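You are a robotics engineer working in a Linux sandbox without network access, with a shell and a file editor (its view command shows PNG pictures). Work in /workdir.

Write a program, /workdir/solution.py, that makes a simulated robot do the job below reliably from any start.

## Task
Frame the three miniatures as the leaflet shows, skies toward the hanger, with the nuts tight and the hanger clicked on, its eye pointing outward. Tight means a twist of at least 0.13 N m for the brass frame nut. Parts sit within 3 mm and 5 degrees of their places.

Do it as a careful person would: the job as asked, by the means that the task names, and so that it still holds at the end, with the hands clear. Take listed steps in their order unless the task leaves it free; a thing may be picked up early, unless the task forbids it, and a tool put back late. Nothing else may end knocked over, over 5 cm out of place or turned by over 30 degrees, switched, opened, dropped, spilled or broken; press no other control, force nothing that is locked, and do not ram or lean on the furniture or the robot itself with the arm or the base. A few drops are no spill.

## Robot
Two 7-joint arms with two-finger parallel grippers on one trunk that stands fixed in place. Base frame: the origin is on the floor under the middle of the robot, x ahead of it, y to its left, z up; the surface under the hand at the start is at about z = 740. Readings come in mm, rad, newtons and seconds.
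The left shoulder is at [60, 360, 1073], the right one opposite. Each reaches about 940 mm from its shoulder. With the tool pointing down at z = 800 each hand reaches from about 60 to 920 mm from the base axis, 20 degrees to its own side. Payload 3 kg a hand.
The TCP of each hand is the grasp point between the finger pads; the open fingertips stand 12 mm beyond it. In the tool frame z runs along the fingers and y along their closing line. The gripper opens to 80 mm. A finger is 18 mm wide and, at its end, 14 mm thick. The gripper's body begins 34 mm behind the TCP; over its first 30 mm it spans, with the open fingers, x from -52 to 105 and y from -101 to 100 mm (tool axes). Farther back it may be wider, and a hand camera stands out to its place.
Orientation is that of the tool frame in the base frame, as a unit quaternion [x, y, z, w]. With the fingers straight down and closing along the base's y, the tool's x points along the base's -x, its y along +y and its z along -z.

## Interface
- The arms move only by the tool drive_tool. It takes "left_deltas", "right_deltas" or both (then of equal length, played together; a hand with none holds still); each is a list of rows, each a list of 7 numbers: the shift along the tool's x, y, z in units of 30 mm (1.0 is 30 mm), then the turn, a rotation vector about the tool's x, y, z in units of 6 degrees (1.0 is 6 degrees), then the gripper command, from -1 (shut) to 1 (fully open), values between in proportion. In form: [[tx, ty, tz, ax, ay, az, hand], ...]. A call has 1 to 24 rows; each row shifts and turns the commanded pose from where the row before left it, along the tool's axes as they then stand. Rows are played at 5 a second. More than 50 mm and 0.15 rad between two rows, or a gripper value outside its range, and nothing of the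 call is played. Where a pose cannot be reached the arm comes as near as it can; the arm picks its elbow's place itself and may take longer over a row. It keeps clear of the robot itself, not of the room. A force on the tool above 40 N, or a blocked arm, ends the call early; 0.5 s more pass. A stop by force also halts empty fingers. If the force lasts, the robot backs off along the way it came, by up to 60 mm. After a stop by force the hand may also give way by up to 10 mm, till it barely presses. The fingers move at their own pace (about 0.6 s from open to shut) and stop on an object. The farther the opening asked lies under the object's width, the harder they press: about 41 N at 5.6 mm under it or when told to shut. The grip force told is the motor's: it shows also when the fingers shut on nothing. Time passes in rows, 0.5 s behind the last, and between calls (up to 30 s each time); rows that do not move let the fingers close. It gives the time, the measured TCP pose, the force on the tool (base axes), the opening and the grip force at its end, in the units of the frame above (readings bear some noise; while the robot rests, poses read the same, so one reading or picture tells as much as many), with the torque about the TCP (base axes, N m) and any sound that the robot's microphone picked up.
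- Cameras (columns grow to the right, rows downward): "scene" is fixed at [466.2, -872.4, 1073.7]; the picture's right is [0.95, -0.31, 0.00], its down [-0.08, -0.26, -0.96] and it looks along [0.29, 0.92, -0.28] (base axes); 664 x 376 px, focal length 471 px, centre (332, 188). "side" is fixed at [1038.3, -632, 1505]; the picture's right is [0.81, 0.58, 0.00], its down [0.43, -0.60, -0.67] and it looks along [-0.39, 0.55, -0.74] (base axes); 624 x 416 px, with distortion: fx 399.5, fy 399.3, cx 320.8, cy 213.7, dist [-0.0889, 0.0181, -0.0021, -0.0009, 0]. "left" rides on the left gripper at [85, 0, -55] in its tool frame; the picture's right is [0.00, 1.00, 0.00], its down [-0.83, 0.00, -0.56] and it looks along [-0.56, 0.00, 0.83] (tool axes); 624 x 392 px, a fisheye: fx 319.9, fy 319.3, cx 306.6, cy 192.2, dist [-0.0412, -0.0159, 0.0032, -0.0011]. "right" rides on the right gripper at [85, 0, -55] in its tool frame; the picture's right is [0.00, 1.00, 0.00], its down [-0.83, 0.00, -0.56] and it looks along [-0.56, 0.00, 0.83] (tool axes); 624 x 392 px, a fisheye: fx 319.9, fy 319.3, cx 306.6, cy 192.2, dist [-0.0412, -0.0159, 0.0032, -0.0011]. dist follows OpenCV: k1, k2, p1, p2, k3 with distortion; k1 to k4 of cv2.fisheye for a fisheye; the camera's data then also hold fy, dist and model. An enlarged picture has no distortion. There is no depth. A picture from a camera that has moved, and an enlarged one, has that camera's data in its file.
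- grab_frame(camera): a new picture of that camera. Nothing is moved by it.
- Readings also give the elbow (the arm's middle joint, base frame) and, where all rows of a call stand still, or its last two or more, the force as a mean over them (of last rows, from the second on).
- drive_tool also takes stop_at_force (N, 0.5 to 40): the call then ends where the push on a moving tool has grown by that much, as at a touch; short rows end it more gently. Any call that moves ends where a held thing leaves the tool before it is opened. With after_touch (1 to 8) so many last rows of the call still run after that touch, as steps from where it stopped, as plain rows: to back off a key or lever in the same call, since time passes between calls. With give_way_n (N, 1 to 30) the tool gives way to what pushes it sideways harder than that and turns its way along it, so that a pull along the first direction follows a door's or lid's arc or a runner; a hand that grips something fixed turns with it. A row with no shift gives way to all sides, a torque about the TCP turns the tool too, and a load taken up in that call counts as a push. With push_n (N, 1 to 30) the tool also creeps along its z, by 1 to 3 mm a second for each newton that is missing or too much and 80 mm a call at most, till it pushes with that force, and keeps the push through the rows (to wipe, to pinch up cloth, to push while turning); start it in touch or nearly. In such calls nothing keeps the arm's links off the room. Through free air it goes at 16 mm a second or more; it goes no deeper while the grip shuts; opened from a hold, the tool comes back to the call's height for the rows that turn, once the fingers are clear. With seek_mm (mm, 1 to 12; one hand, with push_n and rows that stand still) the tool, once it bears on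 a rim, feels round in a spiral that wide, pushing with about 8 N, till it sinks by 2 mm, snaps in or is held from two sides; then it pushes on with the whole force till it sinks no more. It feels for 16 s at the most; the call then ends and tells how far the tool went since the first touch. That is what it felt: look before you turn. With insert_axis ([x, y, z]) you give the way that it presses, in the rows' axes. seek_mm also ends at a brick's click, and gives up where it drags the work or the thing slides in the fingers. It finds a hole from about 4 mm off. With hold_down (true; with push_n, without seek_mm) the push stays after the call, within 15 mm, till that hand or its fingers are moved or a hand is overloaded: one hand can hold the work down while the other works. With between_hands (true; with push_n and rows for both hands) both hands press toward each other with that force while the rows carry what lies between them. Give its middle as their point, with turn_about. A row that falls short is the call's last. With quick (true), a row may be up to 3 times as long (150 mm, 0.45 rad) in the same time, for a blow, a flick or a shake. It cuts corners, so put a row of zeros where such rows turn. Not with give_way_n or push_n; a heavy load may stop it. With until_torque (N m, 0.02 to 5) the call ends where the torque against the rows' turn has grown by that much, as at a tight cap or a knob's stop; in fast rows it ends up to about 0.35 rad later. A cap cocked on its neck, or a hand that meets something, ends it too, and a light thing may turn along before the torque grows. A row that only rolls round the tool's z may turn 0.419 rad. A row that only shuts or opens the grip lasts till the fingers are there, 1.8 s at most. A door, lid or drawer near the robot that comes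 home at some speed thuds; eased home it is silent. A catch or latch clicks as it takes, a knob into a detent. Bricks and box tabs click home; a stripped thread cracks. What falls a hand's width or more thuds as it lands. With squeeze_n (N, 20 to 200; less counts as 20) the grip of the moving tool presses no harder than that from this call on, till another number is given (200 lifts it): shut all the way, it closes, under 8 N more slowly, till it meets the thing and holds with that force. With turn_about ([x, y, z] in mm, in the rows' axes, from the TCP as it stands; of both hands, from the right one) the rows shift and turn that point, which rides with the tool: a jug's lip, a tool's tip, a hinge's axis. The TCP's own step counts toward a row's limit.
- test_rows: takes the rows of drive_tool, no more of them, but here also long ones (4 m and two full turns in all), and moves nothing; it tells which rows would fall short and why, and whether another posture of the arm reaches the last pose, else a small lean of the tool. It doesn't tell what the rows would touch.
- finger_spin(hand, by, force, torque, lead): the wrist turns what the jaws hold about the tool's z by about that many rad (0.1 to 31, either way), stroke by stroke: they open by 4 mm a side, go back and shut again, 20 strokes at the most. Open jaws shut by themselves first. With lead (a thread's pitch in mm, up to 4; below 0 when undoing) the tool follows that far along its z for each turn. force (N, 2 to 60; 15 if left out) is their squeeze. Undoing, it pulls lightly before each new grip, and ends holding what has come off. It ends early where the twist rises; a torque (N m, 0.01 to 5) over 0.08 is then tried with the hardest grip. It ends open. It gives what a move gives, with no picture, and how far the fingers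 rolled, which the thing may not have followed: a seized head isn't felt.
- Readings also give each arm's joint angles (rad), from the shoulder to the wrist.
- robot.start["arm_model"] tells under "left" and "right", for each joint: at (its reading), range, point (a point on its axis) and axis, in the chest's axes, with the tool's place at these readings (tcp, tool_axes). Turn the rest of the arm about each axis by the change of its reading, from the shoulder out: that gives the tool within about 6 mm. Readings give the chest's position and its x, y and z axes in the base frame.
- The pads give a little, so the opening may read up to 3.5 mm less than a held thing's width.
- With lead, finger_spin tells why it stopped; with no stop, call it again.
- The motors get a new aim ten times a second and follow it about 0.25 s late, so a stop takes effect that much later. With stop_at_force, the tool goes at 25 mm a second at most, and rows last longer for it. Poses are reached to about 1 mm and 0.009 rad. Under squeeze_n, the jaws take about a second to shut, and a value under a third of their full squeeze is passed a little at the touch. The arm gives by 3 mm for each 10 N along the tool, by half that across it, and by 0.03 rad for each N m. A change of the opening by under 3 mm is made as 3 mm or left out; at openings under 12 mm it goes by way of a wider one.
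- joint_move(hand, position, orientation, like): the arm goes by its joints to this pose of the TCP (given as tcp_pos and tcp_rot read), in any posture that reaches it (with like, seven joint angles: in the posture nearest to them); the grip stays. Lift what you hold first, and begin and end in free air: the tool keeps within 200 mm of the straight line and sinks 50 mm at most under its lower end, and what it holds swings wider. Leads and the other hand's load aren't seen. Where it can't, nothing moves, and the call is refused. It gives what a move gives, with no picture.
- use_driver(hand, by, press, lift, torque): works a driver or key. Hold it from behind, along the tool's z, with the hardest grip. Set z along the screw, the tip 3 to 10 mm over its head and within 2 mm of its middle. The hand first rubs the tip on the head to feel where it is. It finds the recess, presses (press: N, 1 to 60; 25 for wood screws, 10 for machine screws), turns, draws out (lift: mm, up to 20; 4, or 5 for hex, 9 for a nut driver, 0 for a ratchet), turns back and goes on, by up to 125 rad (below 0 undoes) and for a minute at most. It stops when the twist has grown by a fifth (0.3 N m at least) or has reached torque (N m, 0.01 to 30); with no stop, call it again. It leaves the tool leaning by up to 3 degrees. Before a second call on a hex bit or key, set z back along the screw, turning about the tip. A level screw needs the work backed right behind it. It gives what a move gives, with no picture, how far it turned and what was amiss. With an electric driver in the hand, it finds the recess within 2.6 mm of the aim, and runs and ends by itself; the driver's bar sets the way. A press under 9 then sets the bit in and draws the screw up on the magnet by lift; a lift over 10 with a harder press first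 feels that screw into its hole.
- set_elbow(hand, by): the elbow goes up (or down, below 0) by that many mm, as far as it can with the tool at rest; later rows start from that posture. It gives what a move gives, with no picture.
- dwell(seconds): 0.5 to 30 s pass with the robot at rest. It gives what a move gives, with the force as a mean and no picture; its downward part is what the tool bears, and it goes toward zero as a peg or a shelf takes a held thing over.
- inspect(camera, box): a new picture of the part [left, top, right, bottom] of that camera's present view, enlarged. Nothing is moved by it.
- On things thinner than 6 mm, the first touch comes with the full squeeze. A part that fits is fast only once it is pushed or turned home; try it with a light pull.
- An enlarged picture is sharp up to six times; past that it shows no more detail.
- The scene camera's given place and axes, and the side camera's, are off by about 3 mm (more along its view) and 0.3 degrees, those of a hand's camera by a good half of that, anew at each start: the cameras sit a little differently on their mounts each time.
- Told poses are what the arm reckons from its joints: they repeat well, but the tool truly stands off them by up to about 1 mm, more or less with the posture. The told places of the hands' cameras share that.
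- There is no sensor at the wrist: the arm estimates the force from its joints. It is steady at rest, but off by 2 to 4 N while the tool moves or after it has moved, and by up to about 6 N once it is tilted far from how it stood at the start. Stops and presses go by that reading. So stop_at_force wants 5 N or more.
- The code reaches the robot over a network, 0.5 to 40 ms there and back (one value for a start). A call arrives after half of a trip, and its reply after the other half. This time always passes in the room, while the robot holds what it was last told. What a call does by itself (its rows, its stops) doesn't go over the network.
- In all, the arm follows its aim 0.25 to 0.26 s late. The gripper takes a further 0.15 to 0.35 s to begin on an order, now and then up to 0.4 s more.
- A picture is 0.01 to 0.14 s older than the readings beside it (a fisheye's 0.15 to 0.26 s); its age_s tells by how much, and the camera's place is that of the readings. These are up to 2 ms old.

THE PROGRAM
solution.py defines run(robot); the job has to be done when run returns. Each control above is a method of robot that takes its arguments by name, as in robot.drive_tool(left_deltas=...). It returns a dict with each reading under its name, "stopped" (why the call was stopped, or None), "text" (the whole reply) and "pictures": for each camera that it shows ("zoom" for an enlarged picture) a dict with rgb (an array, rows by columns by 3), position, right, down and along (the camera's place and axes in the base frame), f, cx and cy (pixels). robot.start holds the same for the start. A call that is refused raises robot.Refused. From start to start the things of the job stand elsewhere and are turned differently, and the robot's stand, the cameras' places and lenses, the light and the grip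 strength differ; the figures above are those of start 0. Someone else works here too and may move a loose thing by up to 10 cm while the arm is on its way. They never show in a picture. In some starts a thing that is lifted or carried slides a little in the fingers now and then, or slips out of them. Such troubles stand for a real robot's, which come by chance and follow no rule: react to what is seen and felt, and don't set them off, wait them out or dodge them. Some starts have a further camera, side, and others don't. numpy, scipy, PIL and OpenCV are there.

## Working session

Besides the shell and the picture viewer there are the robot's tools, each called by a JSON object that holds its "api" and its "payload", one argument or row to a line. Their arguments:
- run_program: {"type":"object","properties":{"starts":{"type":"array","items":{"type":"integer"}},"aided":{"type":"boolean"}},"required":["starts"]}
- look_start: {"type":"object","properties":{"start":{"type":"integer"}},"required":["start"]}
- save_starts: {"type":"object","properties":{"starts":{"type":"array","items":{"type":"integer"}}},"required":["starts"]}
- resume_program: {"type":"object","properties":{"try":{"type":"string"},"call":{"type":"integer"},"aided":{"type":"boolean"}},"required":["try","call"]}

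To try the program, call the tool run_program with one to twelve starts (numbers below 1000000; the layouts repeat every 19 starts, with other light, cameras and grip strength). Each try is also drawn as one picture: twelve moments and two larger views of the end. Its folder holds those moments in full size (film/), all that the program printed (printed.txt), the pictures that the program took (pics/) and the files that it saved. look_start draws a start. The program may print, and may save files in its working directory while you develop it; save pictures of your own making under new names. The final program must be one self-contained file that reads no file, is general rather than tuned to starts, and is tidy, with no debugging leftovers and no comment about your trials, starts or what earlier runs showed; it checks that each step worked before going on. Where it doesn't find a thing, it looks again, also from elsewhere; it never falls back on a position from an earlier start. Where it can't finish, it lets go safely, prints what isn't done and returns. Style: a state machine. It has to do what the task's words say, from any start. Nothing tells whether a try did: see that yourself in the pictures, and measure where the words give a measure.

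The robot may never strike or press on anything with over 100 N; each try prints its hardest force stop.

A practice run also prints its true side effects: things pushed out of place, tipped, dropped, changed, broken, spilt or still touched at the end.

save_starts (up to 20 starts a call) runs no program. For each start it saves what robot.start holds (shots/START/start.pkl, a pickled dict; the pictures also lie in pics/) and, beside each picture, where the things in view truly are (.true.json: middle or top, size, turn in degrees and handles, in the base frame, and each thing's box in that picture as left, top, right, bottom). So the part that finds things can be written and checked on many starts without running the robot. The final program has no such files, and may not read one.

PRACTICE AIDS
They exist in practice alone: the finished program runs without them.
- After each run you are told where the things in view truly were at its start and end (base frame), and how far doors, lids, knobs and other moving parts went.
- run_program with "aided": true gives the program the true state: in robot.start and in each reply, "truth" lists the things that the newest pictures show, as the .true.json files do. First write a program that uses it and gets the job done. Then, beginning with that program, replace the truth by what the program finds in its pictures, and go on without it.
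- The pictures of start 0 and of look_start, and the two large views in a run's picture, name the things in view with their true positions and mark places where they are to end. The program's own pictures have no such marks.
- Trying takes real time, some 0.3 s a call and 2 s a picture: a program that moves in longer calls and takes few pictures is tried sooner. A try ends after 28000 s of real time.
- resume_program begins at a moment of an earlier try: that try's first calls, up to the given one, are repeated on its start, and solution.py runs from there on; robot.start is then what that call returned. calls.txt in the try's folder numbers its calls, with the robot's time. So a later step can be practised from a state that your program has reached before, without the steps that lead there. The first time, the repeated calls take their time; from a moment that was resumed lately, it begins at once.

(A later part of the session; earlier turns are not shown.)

```bash
cd /workdir && wc -l src/*.py && cat src/a_geometry.py src/b_parts.py
```

```text
  109 src/a_geometry.py
  202 src/b_parts.py
  170 src/c_fitting.py
  169 src/d_finding.py
  192 src/e_arm.py
  221 src/f_planning.py
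  378 src/g_job.py
 1441 total
import copy
import itertools
from dataclasses import dataclass, replace

import cv2
import numpy as np
from scipy.spatial.transform import Rotation


# ------------------------------------------------------------------ geometry
# A pose is a 4 x 4 matrix. Lengths are in mm, angles in degrees.

def shift(x=0.0, y=0.0, z=0.0):
    pose = np.eye(4)
    pose[:3, 3] = x, y, z
    return pose


def turn(x=0.0, y=0.0, z=0.0):
    """The pose that turns by a rotation vector."""
    pose = np.eye(4)
    pose[:3, :3] = cv2.Rodrigues(np.radians([x, y, z]))[0]
    return pose


def lying(x, y, z, yaw):
    return shift(x, y, z) @ turn(z=yaw)


def inverse(pose):
    return np.linalg.inv(pose)


def moved(pose, points):
    return np.asarray(points, float) @ pose[:3, :3].T + pose[:3, 3]


def rotation_vector(pose):
    return Rotation.from_matrix(pose[:3, :3]).as_rotvec(degrees=True)


def yaw_of(pose):
    return float(np.degrees(np.arctan2(-pose[0, 1], pose[1, 1])))


def lean_of(pose):
    return float(np.degrees(np.arccos(min(1.0, abs(pose[2, 2])))))


def levelled(pose):
    return lying(*pose[:3, 3], yaw_of(pose))


def wrapped(angle, period=360.0):
    return (angle + period / 2) % period - period / 2


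def apart(a, b):
    """How far two poses are apart when seen from above."""
    return float(np.hypot(*(a[:2, 3] - b[:2, 3])))


def box(x, y, z):
    """A box as its two corners; each side is a (low, high) pair or a size about zero."""
    return np.array([s if isinstance(s, tuple) else (-s / 2, s / 2) for s in (x, y, z)], float).T


def corners(solid):
    return np.array(list(itertools.product(*solid.T)))


def outline(points, z):
    """The edges of a closed level polygon."""
    ring = np.array([(x, y, z) for x, y in points], float)
    return list(zip(ring, np.roll(ring, -1, axis=0)))


def rectangle(length, width, z):
    x, y = length / 2, width / 2
    return outline([(x, y), (-x, y), (-x, -y), (x, -y)], z)


def circle(x, y, z, diameter, sides=24):
    angles = np.arange(sides) * 2 * np.pi / sides
    radius = diameter / 2 / np.cos(np.pi / sides)
    return outline(zip(x + radius * np.cos(angles), y + radius * np.sin(angles)), z)


def hidden(points, eye, pose, solids, margin):
    """Which points the boxes at that pose, grown by the margin, hide from the eye."""
    back = inverse(pose)
    points, eye = moved(back, points), moved(back, eye)
    rays = eye - points + 1e-9
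    covered = np.zeros(len(points), bool)
    for low, high in solids:
        a, b = (low - margin - points) / rays, (high + margin - points) / rays
        enter, leave = np.minimum(a, b).max(axis=1), np.maximum(a, b).min(axis=1)
        covered |= (enter < leave) & (leave > 0) & (enter < 1)
    return covered


FINGERS_DOWN = turn(y=180)


def tool_pose(x, y, z, yaw=0.0, tilt=0.0):
    """Fingers down, closing along y at yaw 0; a positive tilt raises the camera's side."""
    return lying(x, y, z, yaw) @ FINGERS_DOWN @ turn(y=tilt)



# ------------------------------------------------------------------ the kit and the hand

class Shape:
    """The boxes that a thing fills, and points along its edges. Posts are upright cylinders,
    (x, y, diameter, bottom, top), whose sides show as edges only where a look grazes them."""

    def __init__(self, solids, edges, posts=(), spacing=2.0):
        lines = [(a, b, (0, 0)) for a, b in edges]
        for (x, y, diameter, *heights), angle in itertools.product(posts, np.radians(range(0, 360, 10))):
            outward = np.array([np.cos(angle), np.sin(angle)])
            lines.append((*[(*((x, y) + outward * diameter / 2), z) for z in heights], outward))
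        rows = []
        for start, end, outward in lines:
            way = np.subtract(end, start)
            length = np.linalg.norm(way)
            shares = np.linspace(0, 1, max(1, int(length / spacing)) + 2)[1:-1]
            rows += [(*(start + share * way), *(way / length), *outward) for share in shares]
        self.solids = solids
        self.points, self.tangents, self.outward = np.split(np.array(rows), [3, 6], axis=1)

    def bounds(self, margin):
        return np.array([self.points.min(axis=0) - margin, self.points.max(axis=0) + margin])

    def covered(self, other, pose):
        """This shape, hidden where the other one lies on it."""
        shape = copy.copy(self)
        shape.solids = self.solids + [np.sort(moved(pose, solid), axis=0) for solid in other.solids]
        return shape

    def joined(self, other, pose):
        shape = self.covered(other, pose)
        shape.points = np.r_[self.points, moved(pose, other.points)]
        shape.tangents = np.r_[self.tangents, other.tangents @ pose[:3, :3].T]
        shape.outward = np.r_[self.outward, other.outward @ pose[:2, :2].T]
        return shape


def mirrored(solids, axis):
    """The boxes together with their mirror images."""
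    flip = np.where(np.arange(3) == axis, -1, 1)
    return [*solids, *(np.sort(solid * flip, axis=0) for solid in solids)]


def cylinder(x, y, diameter, z):
    """Boxes that nearly fill an upright cylinder."""
    return [box(diameter * np.cos(angle), diameter * np.sin(angle), z) + (x, y, 0)
            for angle in np.radians([15, 30, 45, 60, 75])]


def flat_shape(bottom, top):
    return Shape([box(79.85, 55.9, (0, top))], rectangle(79.85, 55.9, top) + rectangle(79.85, 55.9, bottom))


def spacer_shape():
    solids = [box((32, 39.95), 55.95, (0, 3.9)), box(79.9, (21, 27.97), (0, 3.9))]
    edges = [rectangle(*size, z) for size in ((79.9, 55.95), (64, 42)) for z in (0.5, 3.9)]
    return Shape(mirrored(solids[:1], 0) + mirrored(solids[1:], 1), sum(edges, []))


def bar_shape():
    solids = [box(56, 18, (0, 7.5)), box(131.8, 25.9, (7.5, 11.9)), box(70.5, 25.9, (7.5, 16.85))]
    edges = rectangle(131.8, 25.9, 7.5) + rectangle(70.5, 25.9, 16.85)
    for side in (-1, 1):
        edges += [np.add(edge, (side * 50.575, 0, 0)) for edge in rectangle(30.65, 25.9, 11.9)]
    return Shape(solids, edges)


def rail_shape():
    holes = circle(76, 0, 9.9, 7.5, 16) + circle(-76, 0, 9.9, 7.5, 16)
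    return Shape([box(273.8, 29.9, (0, 9.9))], rectangle(273.8, 29.9, 9.9) + holes)


def nut_shape():
    edges = circle(0, 0, 13, 19.6, 48) + circle(0, 0, 13, 6.6) + circle(0, 0, 4.4, 20.4)
    return Shape(cylinder(0, 0, 20, (4, 12.5)) + [box(10, 10, (0, 13))], edges)


def hanger_shape():
    cap = circle(0, 0, 12, 18, 48) + circle(0, 0, 9.2, 18, 32) + circle(0, 0, 0.5, 18, 48)
    eye = circle(18, 0, 3, 19.6, 48) + circle(18, 0, 3, 13.85, 36)
    return Shape(cylinder(0, 0, 18, (0, 12)) + cylinder(18, 0, 19, (0, 3)), cap + eye, [(0, 0, 18, 0, 11)], 1)


def frame_shape():
    top, pocket, channel, half_width, end = 21.85, 40.72, 28.58, 28.84, 123.5
    rim, teeth = [(channel, -end)], [-end]
    for y in sorted(POCKETS):
        low, high = y - half_width, y + half_width
        rim += [(channel, low), (pocket, low), (pocket, high), (channel, high)]
        teeth += [low, high]
    rim, teeth = rim + [(channel, end)], teeth + [end]
    edges = outline(rim + [(-x, -y) for x, y in rim], top)
    edges += rectangle(131.6, 273.9, top) + rectangle(131.6, 273.9, 0)
    edges += outline([(66, -15.9), (95.9, -15.9), (95.9, 15.9), (66, 15.9)], 9.7)[:3]
    side = [box((pocket, 65.8), 273.9, (0, top))]
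    side += [box((channel, pocket), span, (0, top)) for span in zip(teeth[::2], teeth[1::2])]
    solids = mirrored(side, 0) + mirrored([box(131.6, (end, 136.95), (0, top))], 1)
    solids += [box(90, 260, (0, 10)), box((60, 95.9), 31.8, (0, 9.7)), box((79, 85), 6, (0, 19))]
    solids += [box(4, 4, (0, STUD_TOP)) + (x, y, 0) for x, y in STUDS]
    return Shape(solids, edges, [(x, y, 6, 22, 40) for x, y in STUDS], 3)


def post_shape(diameter, length, bevel, edges=()):
    """A stud or peg with a bevelled tip, from the middle of that tip."""
    solids = cylinder(0, 0, diameter, (-length, -bevel)) + cylinder(0, 0, diameter - 2, (-length, 0))
    tip = circle(0, 0, 0, diameter - 2) + circle(0, 0, -bevel, diameter)
    return Shape(solids, tip + list(edges), [(0, 0, diameter, -length, -2)], 0.7)


@dataclass(eq=False)
class Kind:
    name: str
    shape: Shape
    count: int
    period: float            # it looks the same after this turn; 0 if it is round
    swatches: list           # points on it, each with its tint less the table's
    width: float = 56.0      # between the fingers
    tips: float = 0.0        # how high above its underside the fingertips hold it
    lead_in: float = 0.0     # how high above its seat it first meets the frame
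    slack: float = 3.0       # how high above its seat it may seem to stop and yet be in
    tilts: tuple = (0, 4, 8, 12)  # of the hand that seats it
    slides: tuple = (0,)     # of the grip along it
    standoff: float = 55.0   # from how far above the grip it is looked at

    def __post_init__(self):
        self.radius = np.hypot(*self.shape.points[:, :2].T).max()
        self.swing = np.degrees(4 / self.radius) if self.period else 0  # moves its rim by 4 mm


TABLE = 740.0
POCKETS = (76, 0, -76)
STUDS = ((51, 76), (-51, -76), (-51, 76), (51, -76))
STUD_TOP = 42.0
STUD = post_shape(6.0, 9, 1.5)
PEG = post_shape(8.0, 9, 1.1)


def miniature(name, sky, ground):
    swatches = [((30, 0, 5), sky), ((-30, 0, 5), ground)]
    return Kind(f"{name} miniature", TILE, 1, 360, swatches, tips=0.5, lead_in=12)


TILE = flat_shape(0.45, 4.95)
WALNUT, BEECH, CREAM = (0.39, -0.03, -0.14), (0.33, -0.12, 0.03), (0.17, 0.11)
BRASS, STEEL = (0.37, -0.7), (0.15, 0.2)
PINK = miniature("pink", (0.46, 0.43), (0.12, 0.19))
BLUE = miniature("blue", (-0.27, 0.63), (-0.19, -0.3))
ORANGE = miniature("orange", (0.87, -0.27), (0.38, 0.16))
SPACER = Kind("spacer", spacer_shape(), 3, 180, [((x, 0, 4), CREAM) for x in (-36, 36)], tips=0.2, lead_in=7)
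PANE = Kind("pane", flat_shape(0.7, 2.8), 3, 180, [], tips=-0.2, lead_in=3)
BAR = Kind("bar", bar_shape(), 4, 180, [((x, 0, 14), WALNUT) for x in (-50, 0, 50)], width=26, tips=9,
           lead_in=8, tilts=(0, 8, 16), slides=(0, 15))
RAIL = Kind("rail", rail_shape(), 2, 180, [((x, 0, 10), WALNUT) for x in (-120, -40, 40, 120)], width=30,
            tips=2.5, lead_in=20, slack=2.2, tilts=(0, 6), standoff=110)
NUT = Kind("nut", nut_shape(), 4, 0, [((x, 0, 13), BRASS) for x in (-6.5, 6.5)], width=21, tips=3,
           lead_in=10, slack=7.8, tilts=(0,))
HANGER = Kind("hanger", hanger_shape(), 1, 360, [((0, 0, 12), STEEL)], width=18, tips=3, lead_in=9,
              slack=8.4, tilts=(0,))
FRAME = Kind("frame", frame_shape(), 1, 360, standoff=110,
             swatches=[((x, side * y, z), BEECH) for x, y, z in ((-20, 131, 22), (20, 131, 22), (88, 8, 10))
                       for side in (-1, 1)])
FLATS = (PINK, BLUE, ORANGE, SPACER, PANE)
KINDS = (FRAME, RAIL, BAR, *FLATS, NUT, HANGER)
NUT_PITCH, HANGER_TOP = 1.0, 12.0
TIGHT = 0.13  # N m

# The leaflet's steps: each part with its seat in the frame, whose x points to the hanger.
LEAFLET = ([(kind, shift(0, y, 10)) for kind, y in zip((PINK, BLUE, ORANGE), POCKETS)]
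           + [(SPACER, shift(0, y, 15)) for y in POCKETS]
           + [(PANE, shift(0, y, 19)) for y in POCKETS]
           + [(BAR, shift(0, y, 14.2)) for y in (114, 38, -38, -114)]
           + [(RAIL, lying(x, 0, 22, 90)) for x in (51, -51)]
           + [(NUT, shift(x, y, 32)) for x, y in STUDS]
           + [(HANGER, shift(81.9, 0, 10))])

FINGERTIP, OPEN = 12.4, 80.0
LONG_REACH = (0, 8, 16, 24, 30, 36, 40)  # tilts of the hand that lengthen its reach
HAND_BODY = [box((-56, 36), 210, (-150, -31)), box((32, 116), 58, (-150, -41))]  # with its camera


def finger_shape(gap):
    edges = [((8.24, 1.5, 9.84), (8.24, 12.5, 9.84)), ((8.77, 9.51, 6.2), (8.77, 9.51, -5.8)),
             ((8.81, 14.39, 5.2), (8.81, 14.46, -5.8)), ((8.0, 8.1, -6.06), (-8.0, 8.1, -6.06)),
             ((-8.41, 1.0, -5.87), (-8.41, 7.5, -5.87)), ((9.08, 16.72, -7.8), (9.78, 21.98, -16.8)),
             ((-9.2, 9.06, -7.8), (-10.01, 14.28, -16.8))]
    return Shape([], [[(x, side * (gap / 2 + y - 0.05), z) for x, y, z in edge]
                      for edge in edges for side in (-1, 1)], spacing=0.7)


def hand_blockers(gap):
    """What the hand hides from its own camera."""
    finger = [box(20, (-1, 15.5), (-12, 13)), box(22, (8, 23), (-16, -4)), box(24, (13, 30), (-42, -12))]
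    return [box((-45, 23), 200, (-100, -32.5))] + mirrored(np.add(finger, (0, gap / 2, 0)), 1)


def hand_solids(gap):
    """The room that the hand takes up."""
    finger = [box(13, (0, 14.5), (0, FINGERTIP)), box(18, (0, 14.5), (-40, 10)),
              box(20, (0, 22), (-40, -7)), box(22, (0, 29), (-40, -17))]
    return HAND_BODY + mirrored(np.add(finger, (0, gap / 2, 0)), 1)
```

```bash
cd /workdir && cat src/c_fitting.py src/d_finding.py
```

```text
# ------------------------------------------------------------------ pictures

def fisheye_pixels(rays, lens):
    """Where rays, given in the camera's axes, fall in a fisheye picture."""
    sideways = np.hypot(rays[..., 0], rays[..., 1]) + 1e-9
    angle = np.arctan2(sideways, rays[..., 2])
    radius = angle * np.polyval([*lens["dist"][::-1], 1.0], np.minimum(angle, 1.2) ** 2)
    flat = rays[..., :2] * (radius / sideways)[..., None]
    return flat * (lens["f"], lens["fy"]) + (lens["cx"], lens["cy"])


def camera_pose(picture):
    pose = np.eye(4)
    pose[:3] = np.c_[picture["right"], picture["down"], picture["along"], picture["position"]]
    return pose


def sample(image, pixels):
    """The image's values at a two-dimensional array of pixel positions."""
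    return cv2.remap(image, pixels.astype(np.float32), None, cv2.INTER_LINEAR,
                     borderMode=cv2.BORDER_REPLICATE)


def tint_of(rgb):
    """Red and blue against green, which light and shade leave much the same, then the brightness."""
    return np.log(rgb + 8.0) @ np.float32([[1, 0, 0], [-1, -1, 0.3], [0, 1, 0]])


class View:
    """A picture with its camera, and the things known to stand in its way as (pose, boxes)."""

    def __init__(self, picture, pose, blockers=(), table_tint=None):
        self.picture, self.pose, self.blockers, self.table_tint = picture, pose, list(blockers), table_tint
        self.eye = pose[:3, 3]
        self.image = cv2.GaussianBlur(picture["rgb"].astype(np.float32), (0, 0), 0.8)
        self.size = np.array(self.image.shape[1::-1])
        self.slopes = [cv2.Sobel(self.image, -1, *order, scale=1 / 8) for order in ((1, 0), (0, 1))]

    def project(self, points):
        rays, lens = moved(inverse(self.pose), points), self.picture
        if lens.get("model") == "fisheye":
            return fisheye_pixels(rays, lens) - 0.5
        flat = rays[..., :2] / np.maximum(rays[..., 2:], 1e-3)
        return flat * lens["f"] + (lens["cx"] - 0.5, lens["cy"] - 0.5)

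    def colours(self, points):
        return sample(self.image, self.project(points)[None])[0]

    def shows(self, points):
        pixels = self.project(points)
        seen = ((pixels > 3) & (pixels < self.size - 4)).all(axis=1)
        rays = points - self.eye
        seen &= rays @ self.pose[:3, 2] > 0.58 * np.linalg.norm(rays, axis=1)
        for pose, solids in self.blockers:
            seen[seen] = ~hidden(points[seen], self.eye, pose, solids, 0.0)
        return seen


# ------------------------------------------------------------------ fitting edges

@dataclass
class Fit:
    pose: np.ndarray
    support: float      # the share of the visible edges that the picture bears out
    spread: np.ndarray  # how uncertain the shift (mm) and the turn (degrees) remain


def nudge(step):
    return shift(*step[:3]) @ turn(*step[3:])


def visible_edges(view, shape, pose):
    sight = (moved(inverse(pose), view.eye) - shape.points)[:, :2]
    seen = np.abs((sight * shape.outward).sum(axis=1)) <= np.sin(np.radians(5)) * np.hypot(*sight.T)
    points = moved(pose, shape.points[seen])
    seen[seen] = view.shows(points) & ~hidden(points, view.eye, pose, shape.solids, -0.02)
    return seen


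def edge_geometry(view, shape, pose, chosen):
    """Pixels and normals of edge points, and how the pixels move with a nudge of the pose."""
    points = shape.points[chosen]
    pixels = view.project(moved(pose, points))
    along = view.project(moved(pose, points + 0.1 * shape.tangents[chosen])) - pixels
    normals = along[:, ::-1] * (1, -1) / (np.linalg.norm(along, axis=1, keepdims=True) + 1e-9)
    motion = [(view.project(moved(pose @ nudge(step), points)) - pixels) * 100 for step in np.eye(6) / 100]
    return pixels, normals, np.stack(motion, axis=-1)


def edge_offsets(view, pixels, normals, reach):
    """How far along each normal the likeliest edge lies, and how sure that edge is (0 to 1)."""
    steps = np.arange(-reach - 1, reach + 1.1, 0.5)
    line = pixels[:, None] + steps[:, None] * normals[:, None]
    slope = 0
    for aside in (-3, -1, 1, 3):
        at = line + aside * (normals[:, None, ::-1] * (1, -1))
        slope = slope + sum(sample(view.slopes[k], at) * normals[:, k, None, None] for k in (0, 1)) / 4
    strength = np.linalg.norm(slope, axis=2)
    before, peak, after = strength[:, :-2], strength[:, 1:-1], strength[:, 2:]
    merit = np.sqrt(peak) * np.exp(-0.5 * (steps[1:-1] / reach) ** 2) * ((peak >= before) & (peak > after))
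    rows, best = np.arange(len(pixels)), merit.argmax(axis=1)
    before, peak, after = before[rows, best], peak[rows, best], after[rows, best]
    between = 0.25 * (after - before) / np.maximum(2 * peak - before - after, 1e-6)
    sure = np.clip((peak - 0.6) / 1.2, 0, 1) * (merit[rows, best] > 0)
    return steps[best + 1] + np.clip(between, -0.5, 0.5), sure


def search_poses(view, shape, pose, spans, count):
    """The poses, within the spans of a nudge, whose edges lie best on those of the picture."""
    chosen = np.flatnonzero(visible_edges(view, shape, pose))
    if len(chosen) < 8:
        return [pose]
    pixels, normals, motion = edge_geometry(view, shape, pose, chosen[::1 + len(chosen) // 200])
    travel = np.sqrt((motion ** 2).sum(axis=1).mean(axis=0)) * spans
    pitch = 1.5
    while np.prod(2 * np.round(travel / pitch) + 1) > 8000:
        pitch *= 1.15
    counts = np.round(travel / pitch).astype(int)
    axes = [np.arange(-n, n + 1) * span / max(n, 1) for n, span in zip(counts, spans)]
    steps = np.stack(np.meshgrid(*axes, indexing="ij"), axis=-1).reshape(-1, 6)
    at = (pixels + np.tensordot(steps, motion, (1, 2))).astype(np.float32)
    slope = sum(sample(cv2.GaussianBlur(view.slopes[k], (0, 0), pitch / 2), at)
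                * normals[:, k, None].astype(np.float32) for k in (0, 1))
    strength = np.linalg.norm(slope, axis=2)
    remoteness = ((steps / np.maximum(spans, 1e-6)) ** 2).sum(axis=1)
    score = (strength / (strength + 2.5)).mean(axis=1) - 0.01 * remoteness
    found = []
    for _ in range(count):
        best = np.argmax(score)
        found.append(pose @ nudge(steps[best]))
        score[np.abs(at[:, ::8] - at[best, ::8]).max(axis=(1, 2)) < 3 * pitch] = -1
    return found


def fit_pose(view, shape, pose, freedom, reach=3.5):
    """Pull the shape's edges onto those of the picture; freedom is how far each of the six
    coordinates of a nudge is expected to be off."""
    stiffness = np.diag(1 / np.maximum(freedom, 1e-3) ** 2)
    step = np.zeros(6)
    for within in (reach, reach, 0.6 * reach, 2.0, 2.0):
        now = pose @ nudge(step)
        chosen = visible_edges(view, shape, now)
        if chosen.sum() < 8:
            return Fit(pose, 0.0, np.array(freedom, float))
        pixels, normals, motion = edge_geometry(view, shape, now, chosen)
        offsets, sure = edge_offsets(view, pixels, normals, within)
        effect = np.einsum("pk,pkj->pj", normals, motion)
        change = np.zeros(6)
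        for tolerance in np.linspace(1.5 * within, 0.6 * within, 5):
            misses = offsets - effect @ change
            weights = sure * np.clip(1 - (misses / tolerance) ** 2, 0, 1) ** 2
            information = effect.T @ (effect * weights[:, None]) + stiffness
            change = np.linalg.solve(information, effect.T @ (weights * offsets) - stiffness @ step)
        step = step + change
    support = np.mean(sure * (np.abs(offsets - effect @ change) < 0.9))
    return Fit(pose @ nudge(step), float(support), np.sqrt(np.diag(np.linalg.inv(information))))


def find_pose(view, shape, guess, spans, freedom):
    """The best fit at the guess or within the spans round it."""
    best = fit_pose(view, shape, guess, freedom)
    for rough in search_poses(view, shape, guess, np.array(spans, float), 4):
        if best.support > 0.93:
            break
        fine, = search_poses(view, shape, rough, np.divide(spans, 5), 1)
        fit = fit_pose(view, shape, fine, freedom)
        if fit.support > best.support + 0.02:
            best = fit
    return best



# ------------------------------------------------------------------ finding things

@dataclass(eq=False)
class Thing:
    kind: Kind
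    pose: np.ndarray
    eye: np.ndarray = None  # where it was seen from, if its distance from there is uncertain


def grid(xs, ys, z):
    return np.stack([*np.meshgrid(xs, ys, indexing="ij"), np.full((len(xs), len(ys)), z)], axis=-1)


def note_table_tints(views):
    """Find the table's tint in each view of one camera; its hue is the commonest one."""
    points = grid(np.arange(450, 900, 6.0), np.arange(-450, 650, 6.0), TABLE).reshape(-1, 3)
    tints = [tint_of(view.colours(points[view.shows(points)])) for view in views]
    counts, *bins = np.histogram2d(*np.concatenate(tints)[:, :2].T, bins=100, range=[(-1, 1)] * 2)
    peak = np.unravel_index(cv2.GaussianBlur(counts, (0, 0), 2).argmax(), counts.shape)
    hue = [bins[k][peak[k]] + 0.01 for k in (0, 1)]
    for view, tint in zip(views, tints):
        misses = np.hypot(*(tint[:, :2] - hue).T)
        view.table_tint = np.median(tint[misses < misses.min() + 0.08], axis=0)


class TopView:
    """The table as seen from straight above, each part of it from the nearest view."""
    PITCH = 1.5
    points = grid(np.arange(250, 1080, PITCH), np.arange(-720, 870, PITCH), TABLE + 14)

    def __init__(self, views):
        self.views = views
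        size = self.points.shape[:2]
        self.source, bare, nearest = np.full(size, -1), np.zeros(size, np.uint8), np.full(size, 550.0)
        self.edges, self.haze = np.zeros((2, *size, 2), np.float32)
        for index, view in enumerate(views):
            distance = np.linalg.norm(self.points[..., :2] - view.eye[:2], axis=2)
            best = distance < nearest
            best[best] = view.shows(self.points[best])
            rgb = sample(view.image, view.project(self.points))
            tints = tint_of(cv2.blur(rgb, (3, 3))[best]) - view.table_tint
            nearest[best], self.source[best] = distance[best], index
            bare[best] = np.hypot(tints[:, 0], tints[:, 1]) < 0.13
            self.edges[best], self.haze[best] = (layer[best] for layer in self.edge_fields(rgb))
        self.bare = cv2.morphologyEx(bare, cv2.MORPH_OPEN, np.ones((7, 7)))
        between = np.maximum.accumulate(self.bare) & np.maximum.accumulate(self.bare[::-1])[::-1]
        self.on_table = (cv2.dilate(between, np.ones((21, 1))) > 0) & (self.source >= 0) & (self.points[..., 0] < 1020)

    @classmethod
    def cells(cls, points):
        cells = np.round((points - cls.points[0, 0])[:, :2] / cls.PITCH)
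        return tuple(np.clip(cells, 0, np.subtract(cls.points.shape[:2], 1)).T.astype(np.int32))

    @staticmethod
    def edge_fields(rgb):
        """Edges as vectors about 1 long: all of them, at twice the angle at which they run, and
        those of blue, which glass brightens, running with the brighter side to their left."""
        levels = np.log(rgb + 20)
        dx, dy = (cv2.Sobel(levels, -1, *order, scale=1 / 8) for order in ((0, 1), (1, 0)))
        energy = dx * dx + dy * dy + 0.02 ** 2
        doubled = np.dstack([(dy * dy - dx * dx).sum(axis=2), -2 * (dx * dy).sum(axis=2)])
        return (doubled / energy.sum(axis=2, keepdims=True),
                np.dstack([dy[..., 2], -dx[..., 2]]) / np.sqrt(energy[..., 2:]))

    def matches(self, kind):
        """The places where the outline of that kind of thing shows, the clearest first."""
        shape, stride = kind.shape, 1 if kind.radius < 60 else 2
        pitch = self.PITCH * stride
        edges, fold = (self.haze, 1) if kind is PANE else (self.edges, 2)
        edges = 100 * cv2.GaussianBlur(edges, (0, 0), 0.7 * stride)[::stride, ::stride]
        border, (rows, columns, _) = int(kind.radius / pitch) + 2, edges.shape
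        layers = [np.pad((edges @ (np.cos(angle), np.sin(angle))).astype(np.int16), border)
                  for angle in np.radians(np.arange(0, 360, 10 * fold))]
        on_top = np.flatnonzero((shape.tangents[:, 2] == 0) & (shape.points[:, 2] > 1)
                                & ~hidden(shape.points, (0, 0, 1e5), np.eye(4), shape.solids, -0.2))
        on_top = on_top[np.linspace(0, len(on_top) - 1, 50 * stride).astype(int)]
        best, best_yaw = np.zeros((rows, columns), np.int16), np.zeros((rows, columns))
        for yaw in np.arange(0, max(kind.period, 1), np.degrees(1.7 * pitch / kind.radius)):
            cells = np.round(moved(turn(z=yaw), shape.points[on_top])[:, :2] / pitch).astype(int) + border
            headings = np.degrees(np.arctan2(shape.tangents[on_top, 1], shape.tangents[on_top, 0])) + yaw
            score = np.zeros_like(best)
            for (row, column), heading in zip(cells, headings):
                score += layers[round(heading / 10) % len(layers)][row:row + rows, column:column + columns]
            best_yaw[score > best] = yaw
            best = np.maximum(best, score)
        points, source, on_table = (a[::stride, ::stride] for a in (self.points, self.source, self.on_table))
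        peaks = (best == cv2.dilate(best, np.ones((9, 9)))) & (best > 25 * len(on_top)) & on_table
        for cell in sorted(map(tuple, np.argwhere(peaks)), key=lambda cell: -best[cell]):
            view = self.views[source[cell]]
            pose = lying(*points[cell], best_yaw[cell]) @ shift(z=-shape.points[on_top, 2].max())
            yield view, at_height(pose, view.eye, max(pose[2, 3], TABLE))

    def find(self, kind, count, known):
        """Up to so many things of that kind, other than the known ones, the surest first."""
        sightings, sure = [], []
        for view, guess in itertools.islice(self.matches(kind), 150):
            if len(sure) >= count or len(sightings) > count + 12:
                break
            guess = min((guess, guess @ turn(z=180)), key=lambda pose: unlikeness(view, kind, pose))
            if unlikeness(view, kind, guess) > 1.5 or is_known(kind, guess, known + sure):
                continue
            freedom = (3, 3, kind.radius / 20, 0, 0, kind.swing)
            fit = find_pose(view, kind.shape, guess, (3, 3, 0, 0, 0, kind.swing), freedom)
            alone = self.bare[self.cells(moved(fit.pose, corners(kind.shape.bounds(5))))].mean()
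            merit = fit.support - 0.4 * unlikeness(view, kind, fit.pose) ** 2 + 0.15 * alone
            sightings.append((merit, Thing(kind, fit.pose, view.eye)))
            if merit > 0.88:
                sure.append(sightings[-1][1])
        found = []
        for merit, thing in sorted(sightings, key=lambda sighting: -sighting[0]):
            if merit > 0.15 and len(found) < count and not is_known(kind, thing.pose, known + found):
                found.append(thing)
                thing.merit = merit  # DEV
        return found


def at_height(pose, eye, z):
    """The pose, slid to that height along the line of sight."""
    ray = pose[:3, 3] - eye
    return shift(*ray * (z - pose[2, 3]) / ray[2]) @ pose


def is_known(kind, pose, things):
    """Whether one of the things lies in that place, and might be mistaken for that kind."""
    for thing in things:
        offset = np.abs(inverse(thing.pose) @ pose)[:2, 3]
        if thing.kind is kind or (kind, thing.kind) == (BAR, RAIL):
            if (offset < 0.8 * thing.kind.shape.bounds(0)[1, :2]).all():
                return True
        elif abs(thing.kind.radius - kind.radius) < 20 and offset.max() < 10:
            return True
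    return False


def unlikeness(view, kind, pose):
    """How far the colours at that pose are from those of that kind; under 1 they agree."""
    if kind is PANE:
        rim = kind.shape.points
        inward = np.cross((0, 0, 1), kind.shape.tangents) * 3
        inside, outside = (view.colours(moved(pose, rim + step))[:, 2] for step in (inward, -inward))
        return 3 * np.mean(inside < 1.04 * outside)
    patch = grid(*[np.linspace(-0.1, 0.1, 5) * min(kind.radius, 50)] * 2, 0.0).reshape(-1, 3)
    misses = []
    for point, tint in kind.swatches:
        seen = np.median(tint_of(view.colours(moved(pose, patch + point))), axis=0) - view.table_tint
        misses.append(np.linalg.norm(seen[:len(tint)] - tint) / (0.07 + 0.3 * np.hypot(*tint[:2])))
    return np.mean(misses)


def examine(view, thing):
    """The thing's pose in a close view, or None. It may lie on something else, or lean on it."""
    kind, eye = thing.kind, view.eye if thing.eye is None else thing.eye
    places = [at_height(levelled(thing.pose), eye, TABLE + z) for z in (2, 12, 22, 32)]
    leans = [turn(z=way) @ turn(x=lean) @ turn(z=-way) for lean in (9, 18) for way in range(0, 360, 45)]
    turns = [thing.pose @ turn(z=yaw) for yaw in range(0, 360, 45 if kind is HANGER else 360)]
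    best = Fit(thing.pose, 0.0, None)
    for guess in [*turns, *places, *(place @ lean for lean in leans for place in places[1:3])]:
        fit = find_pose(view, kind.shape, guess, (7, 7, 5, 0, 0, 1.2 * kind.swing), (3, 3, 2, 3, 3, kind.swing))
        best = max(best, fit, key=lambda fit: fit.support)
        if best.support > 0.78:
            break
    log("examine", kind.name, best.support, (inverse(thing.pose) @ best.pose)[:3, 3], best.pose[:3, 3], lean_of(best.pose))  # DEV
    if best.support < 0.62:
        return None
    if kind.radius * np.radians(lean_of(best.pose)) < 1.2:
        return fit_pose(view, kind.shape, levelled(best.pose), (1, 1, 1, 0, 0, kind.swing)).pose
    return best.pose
```

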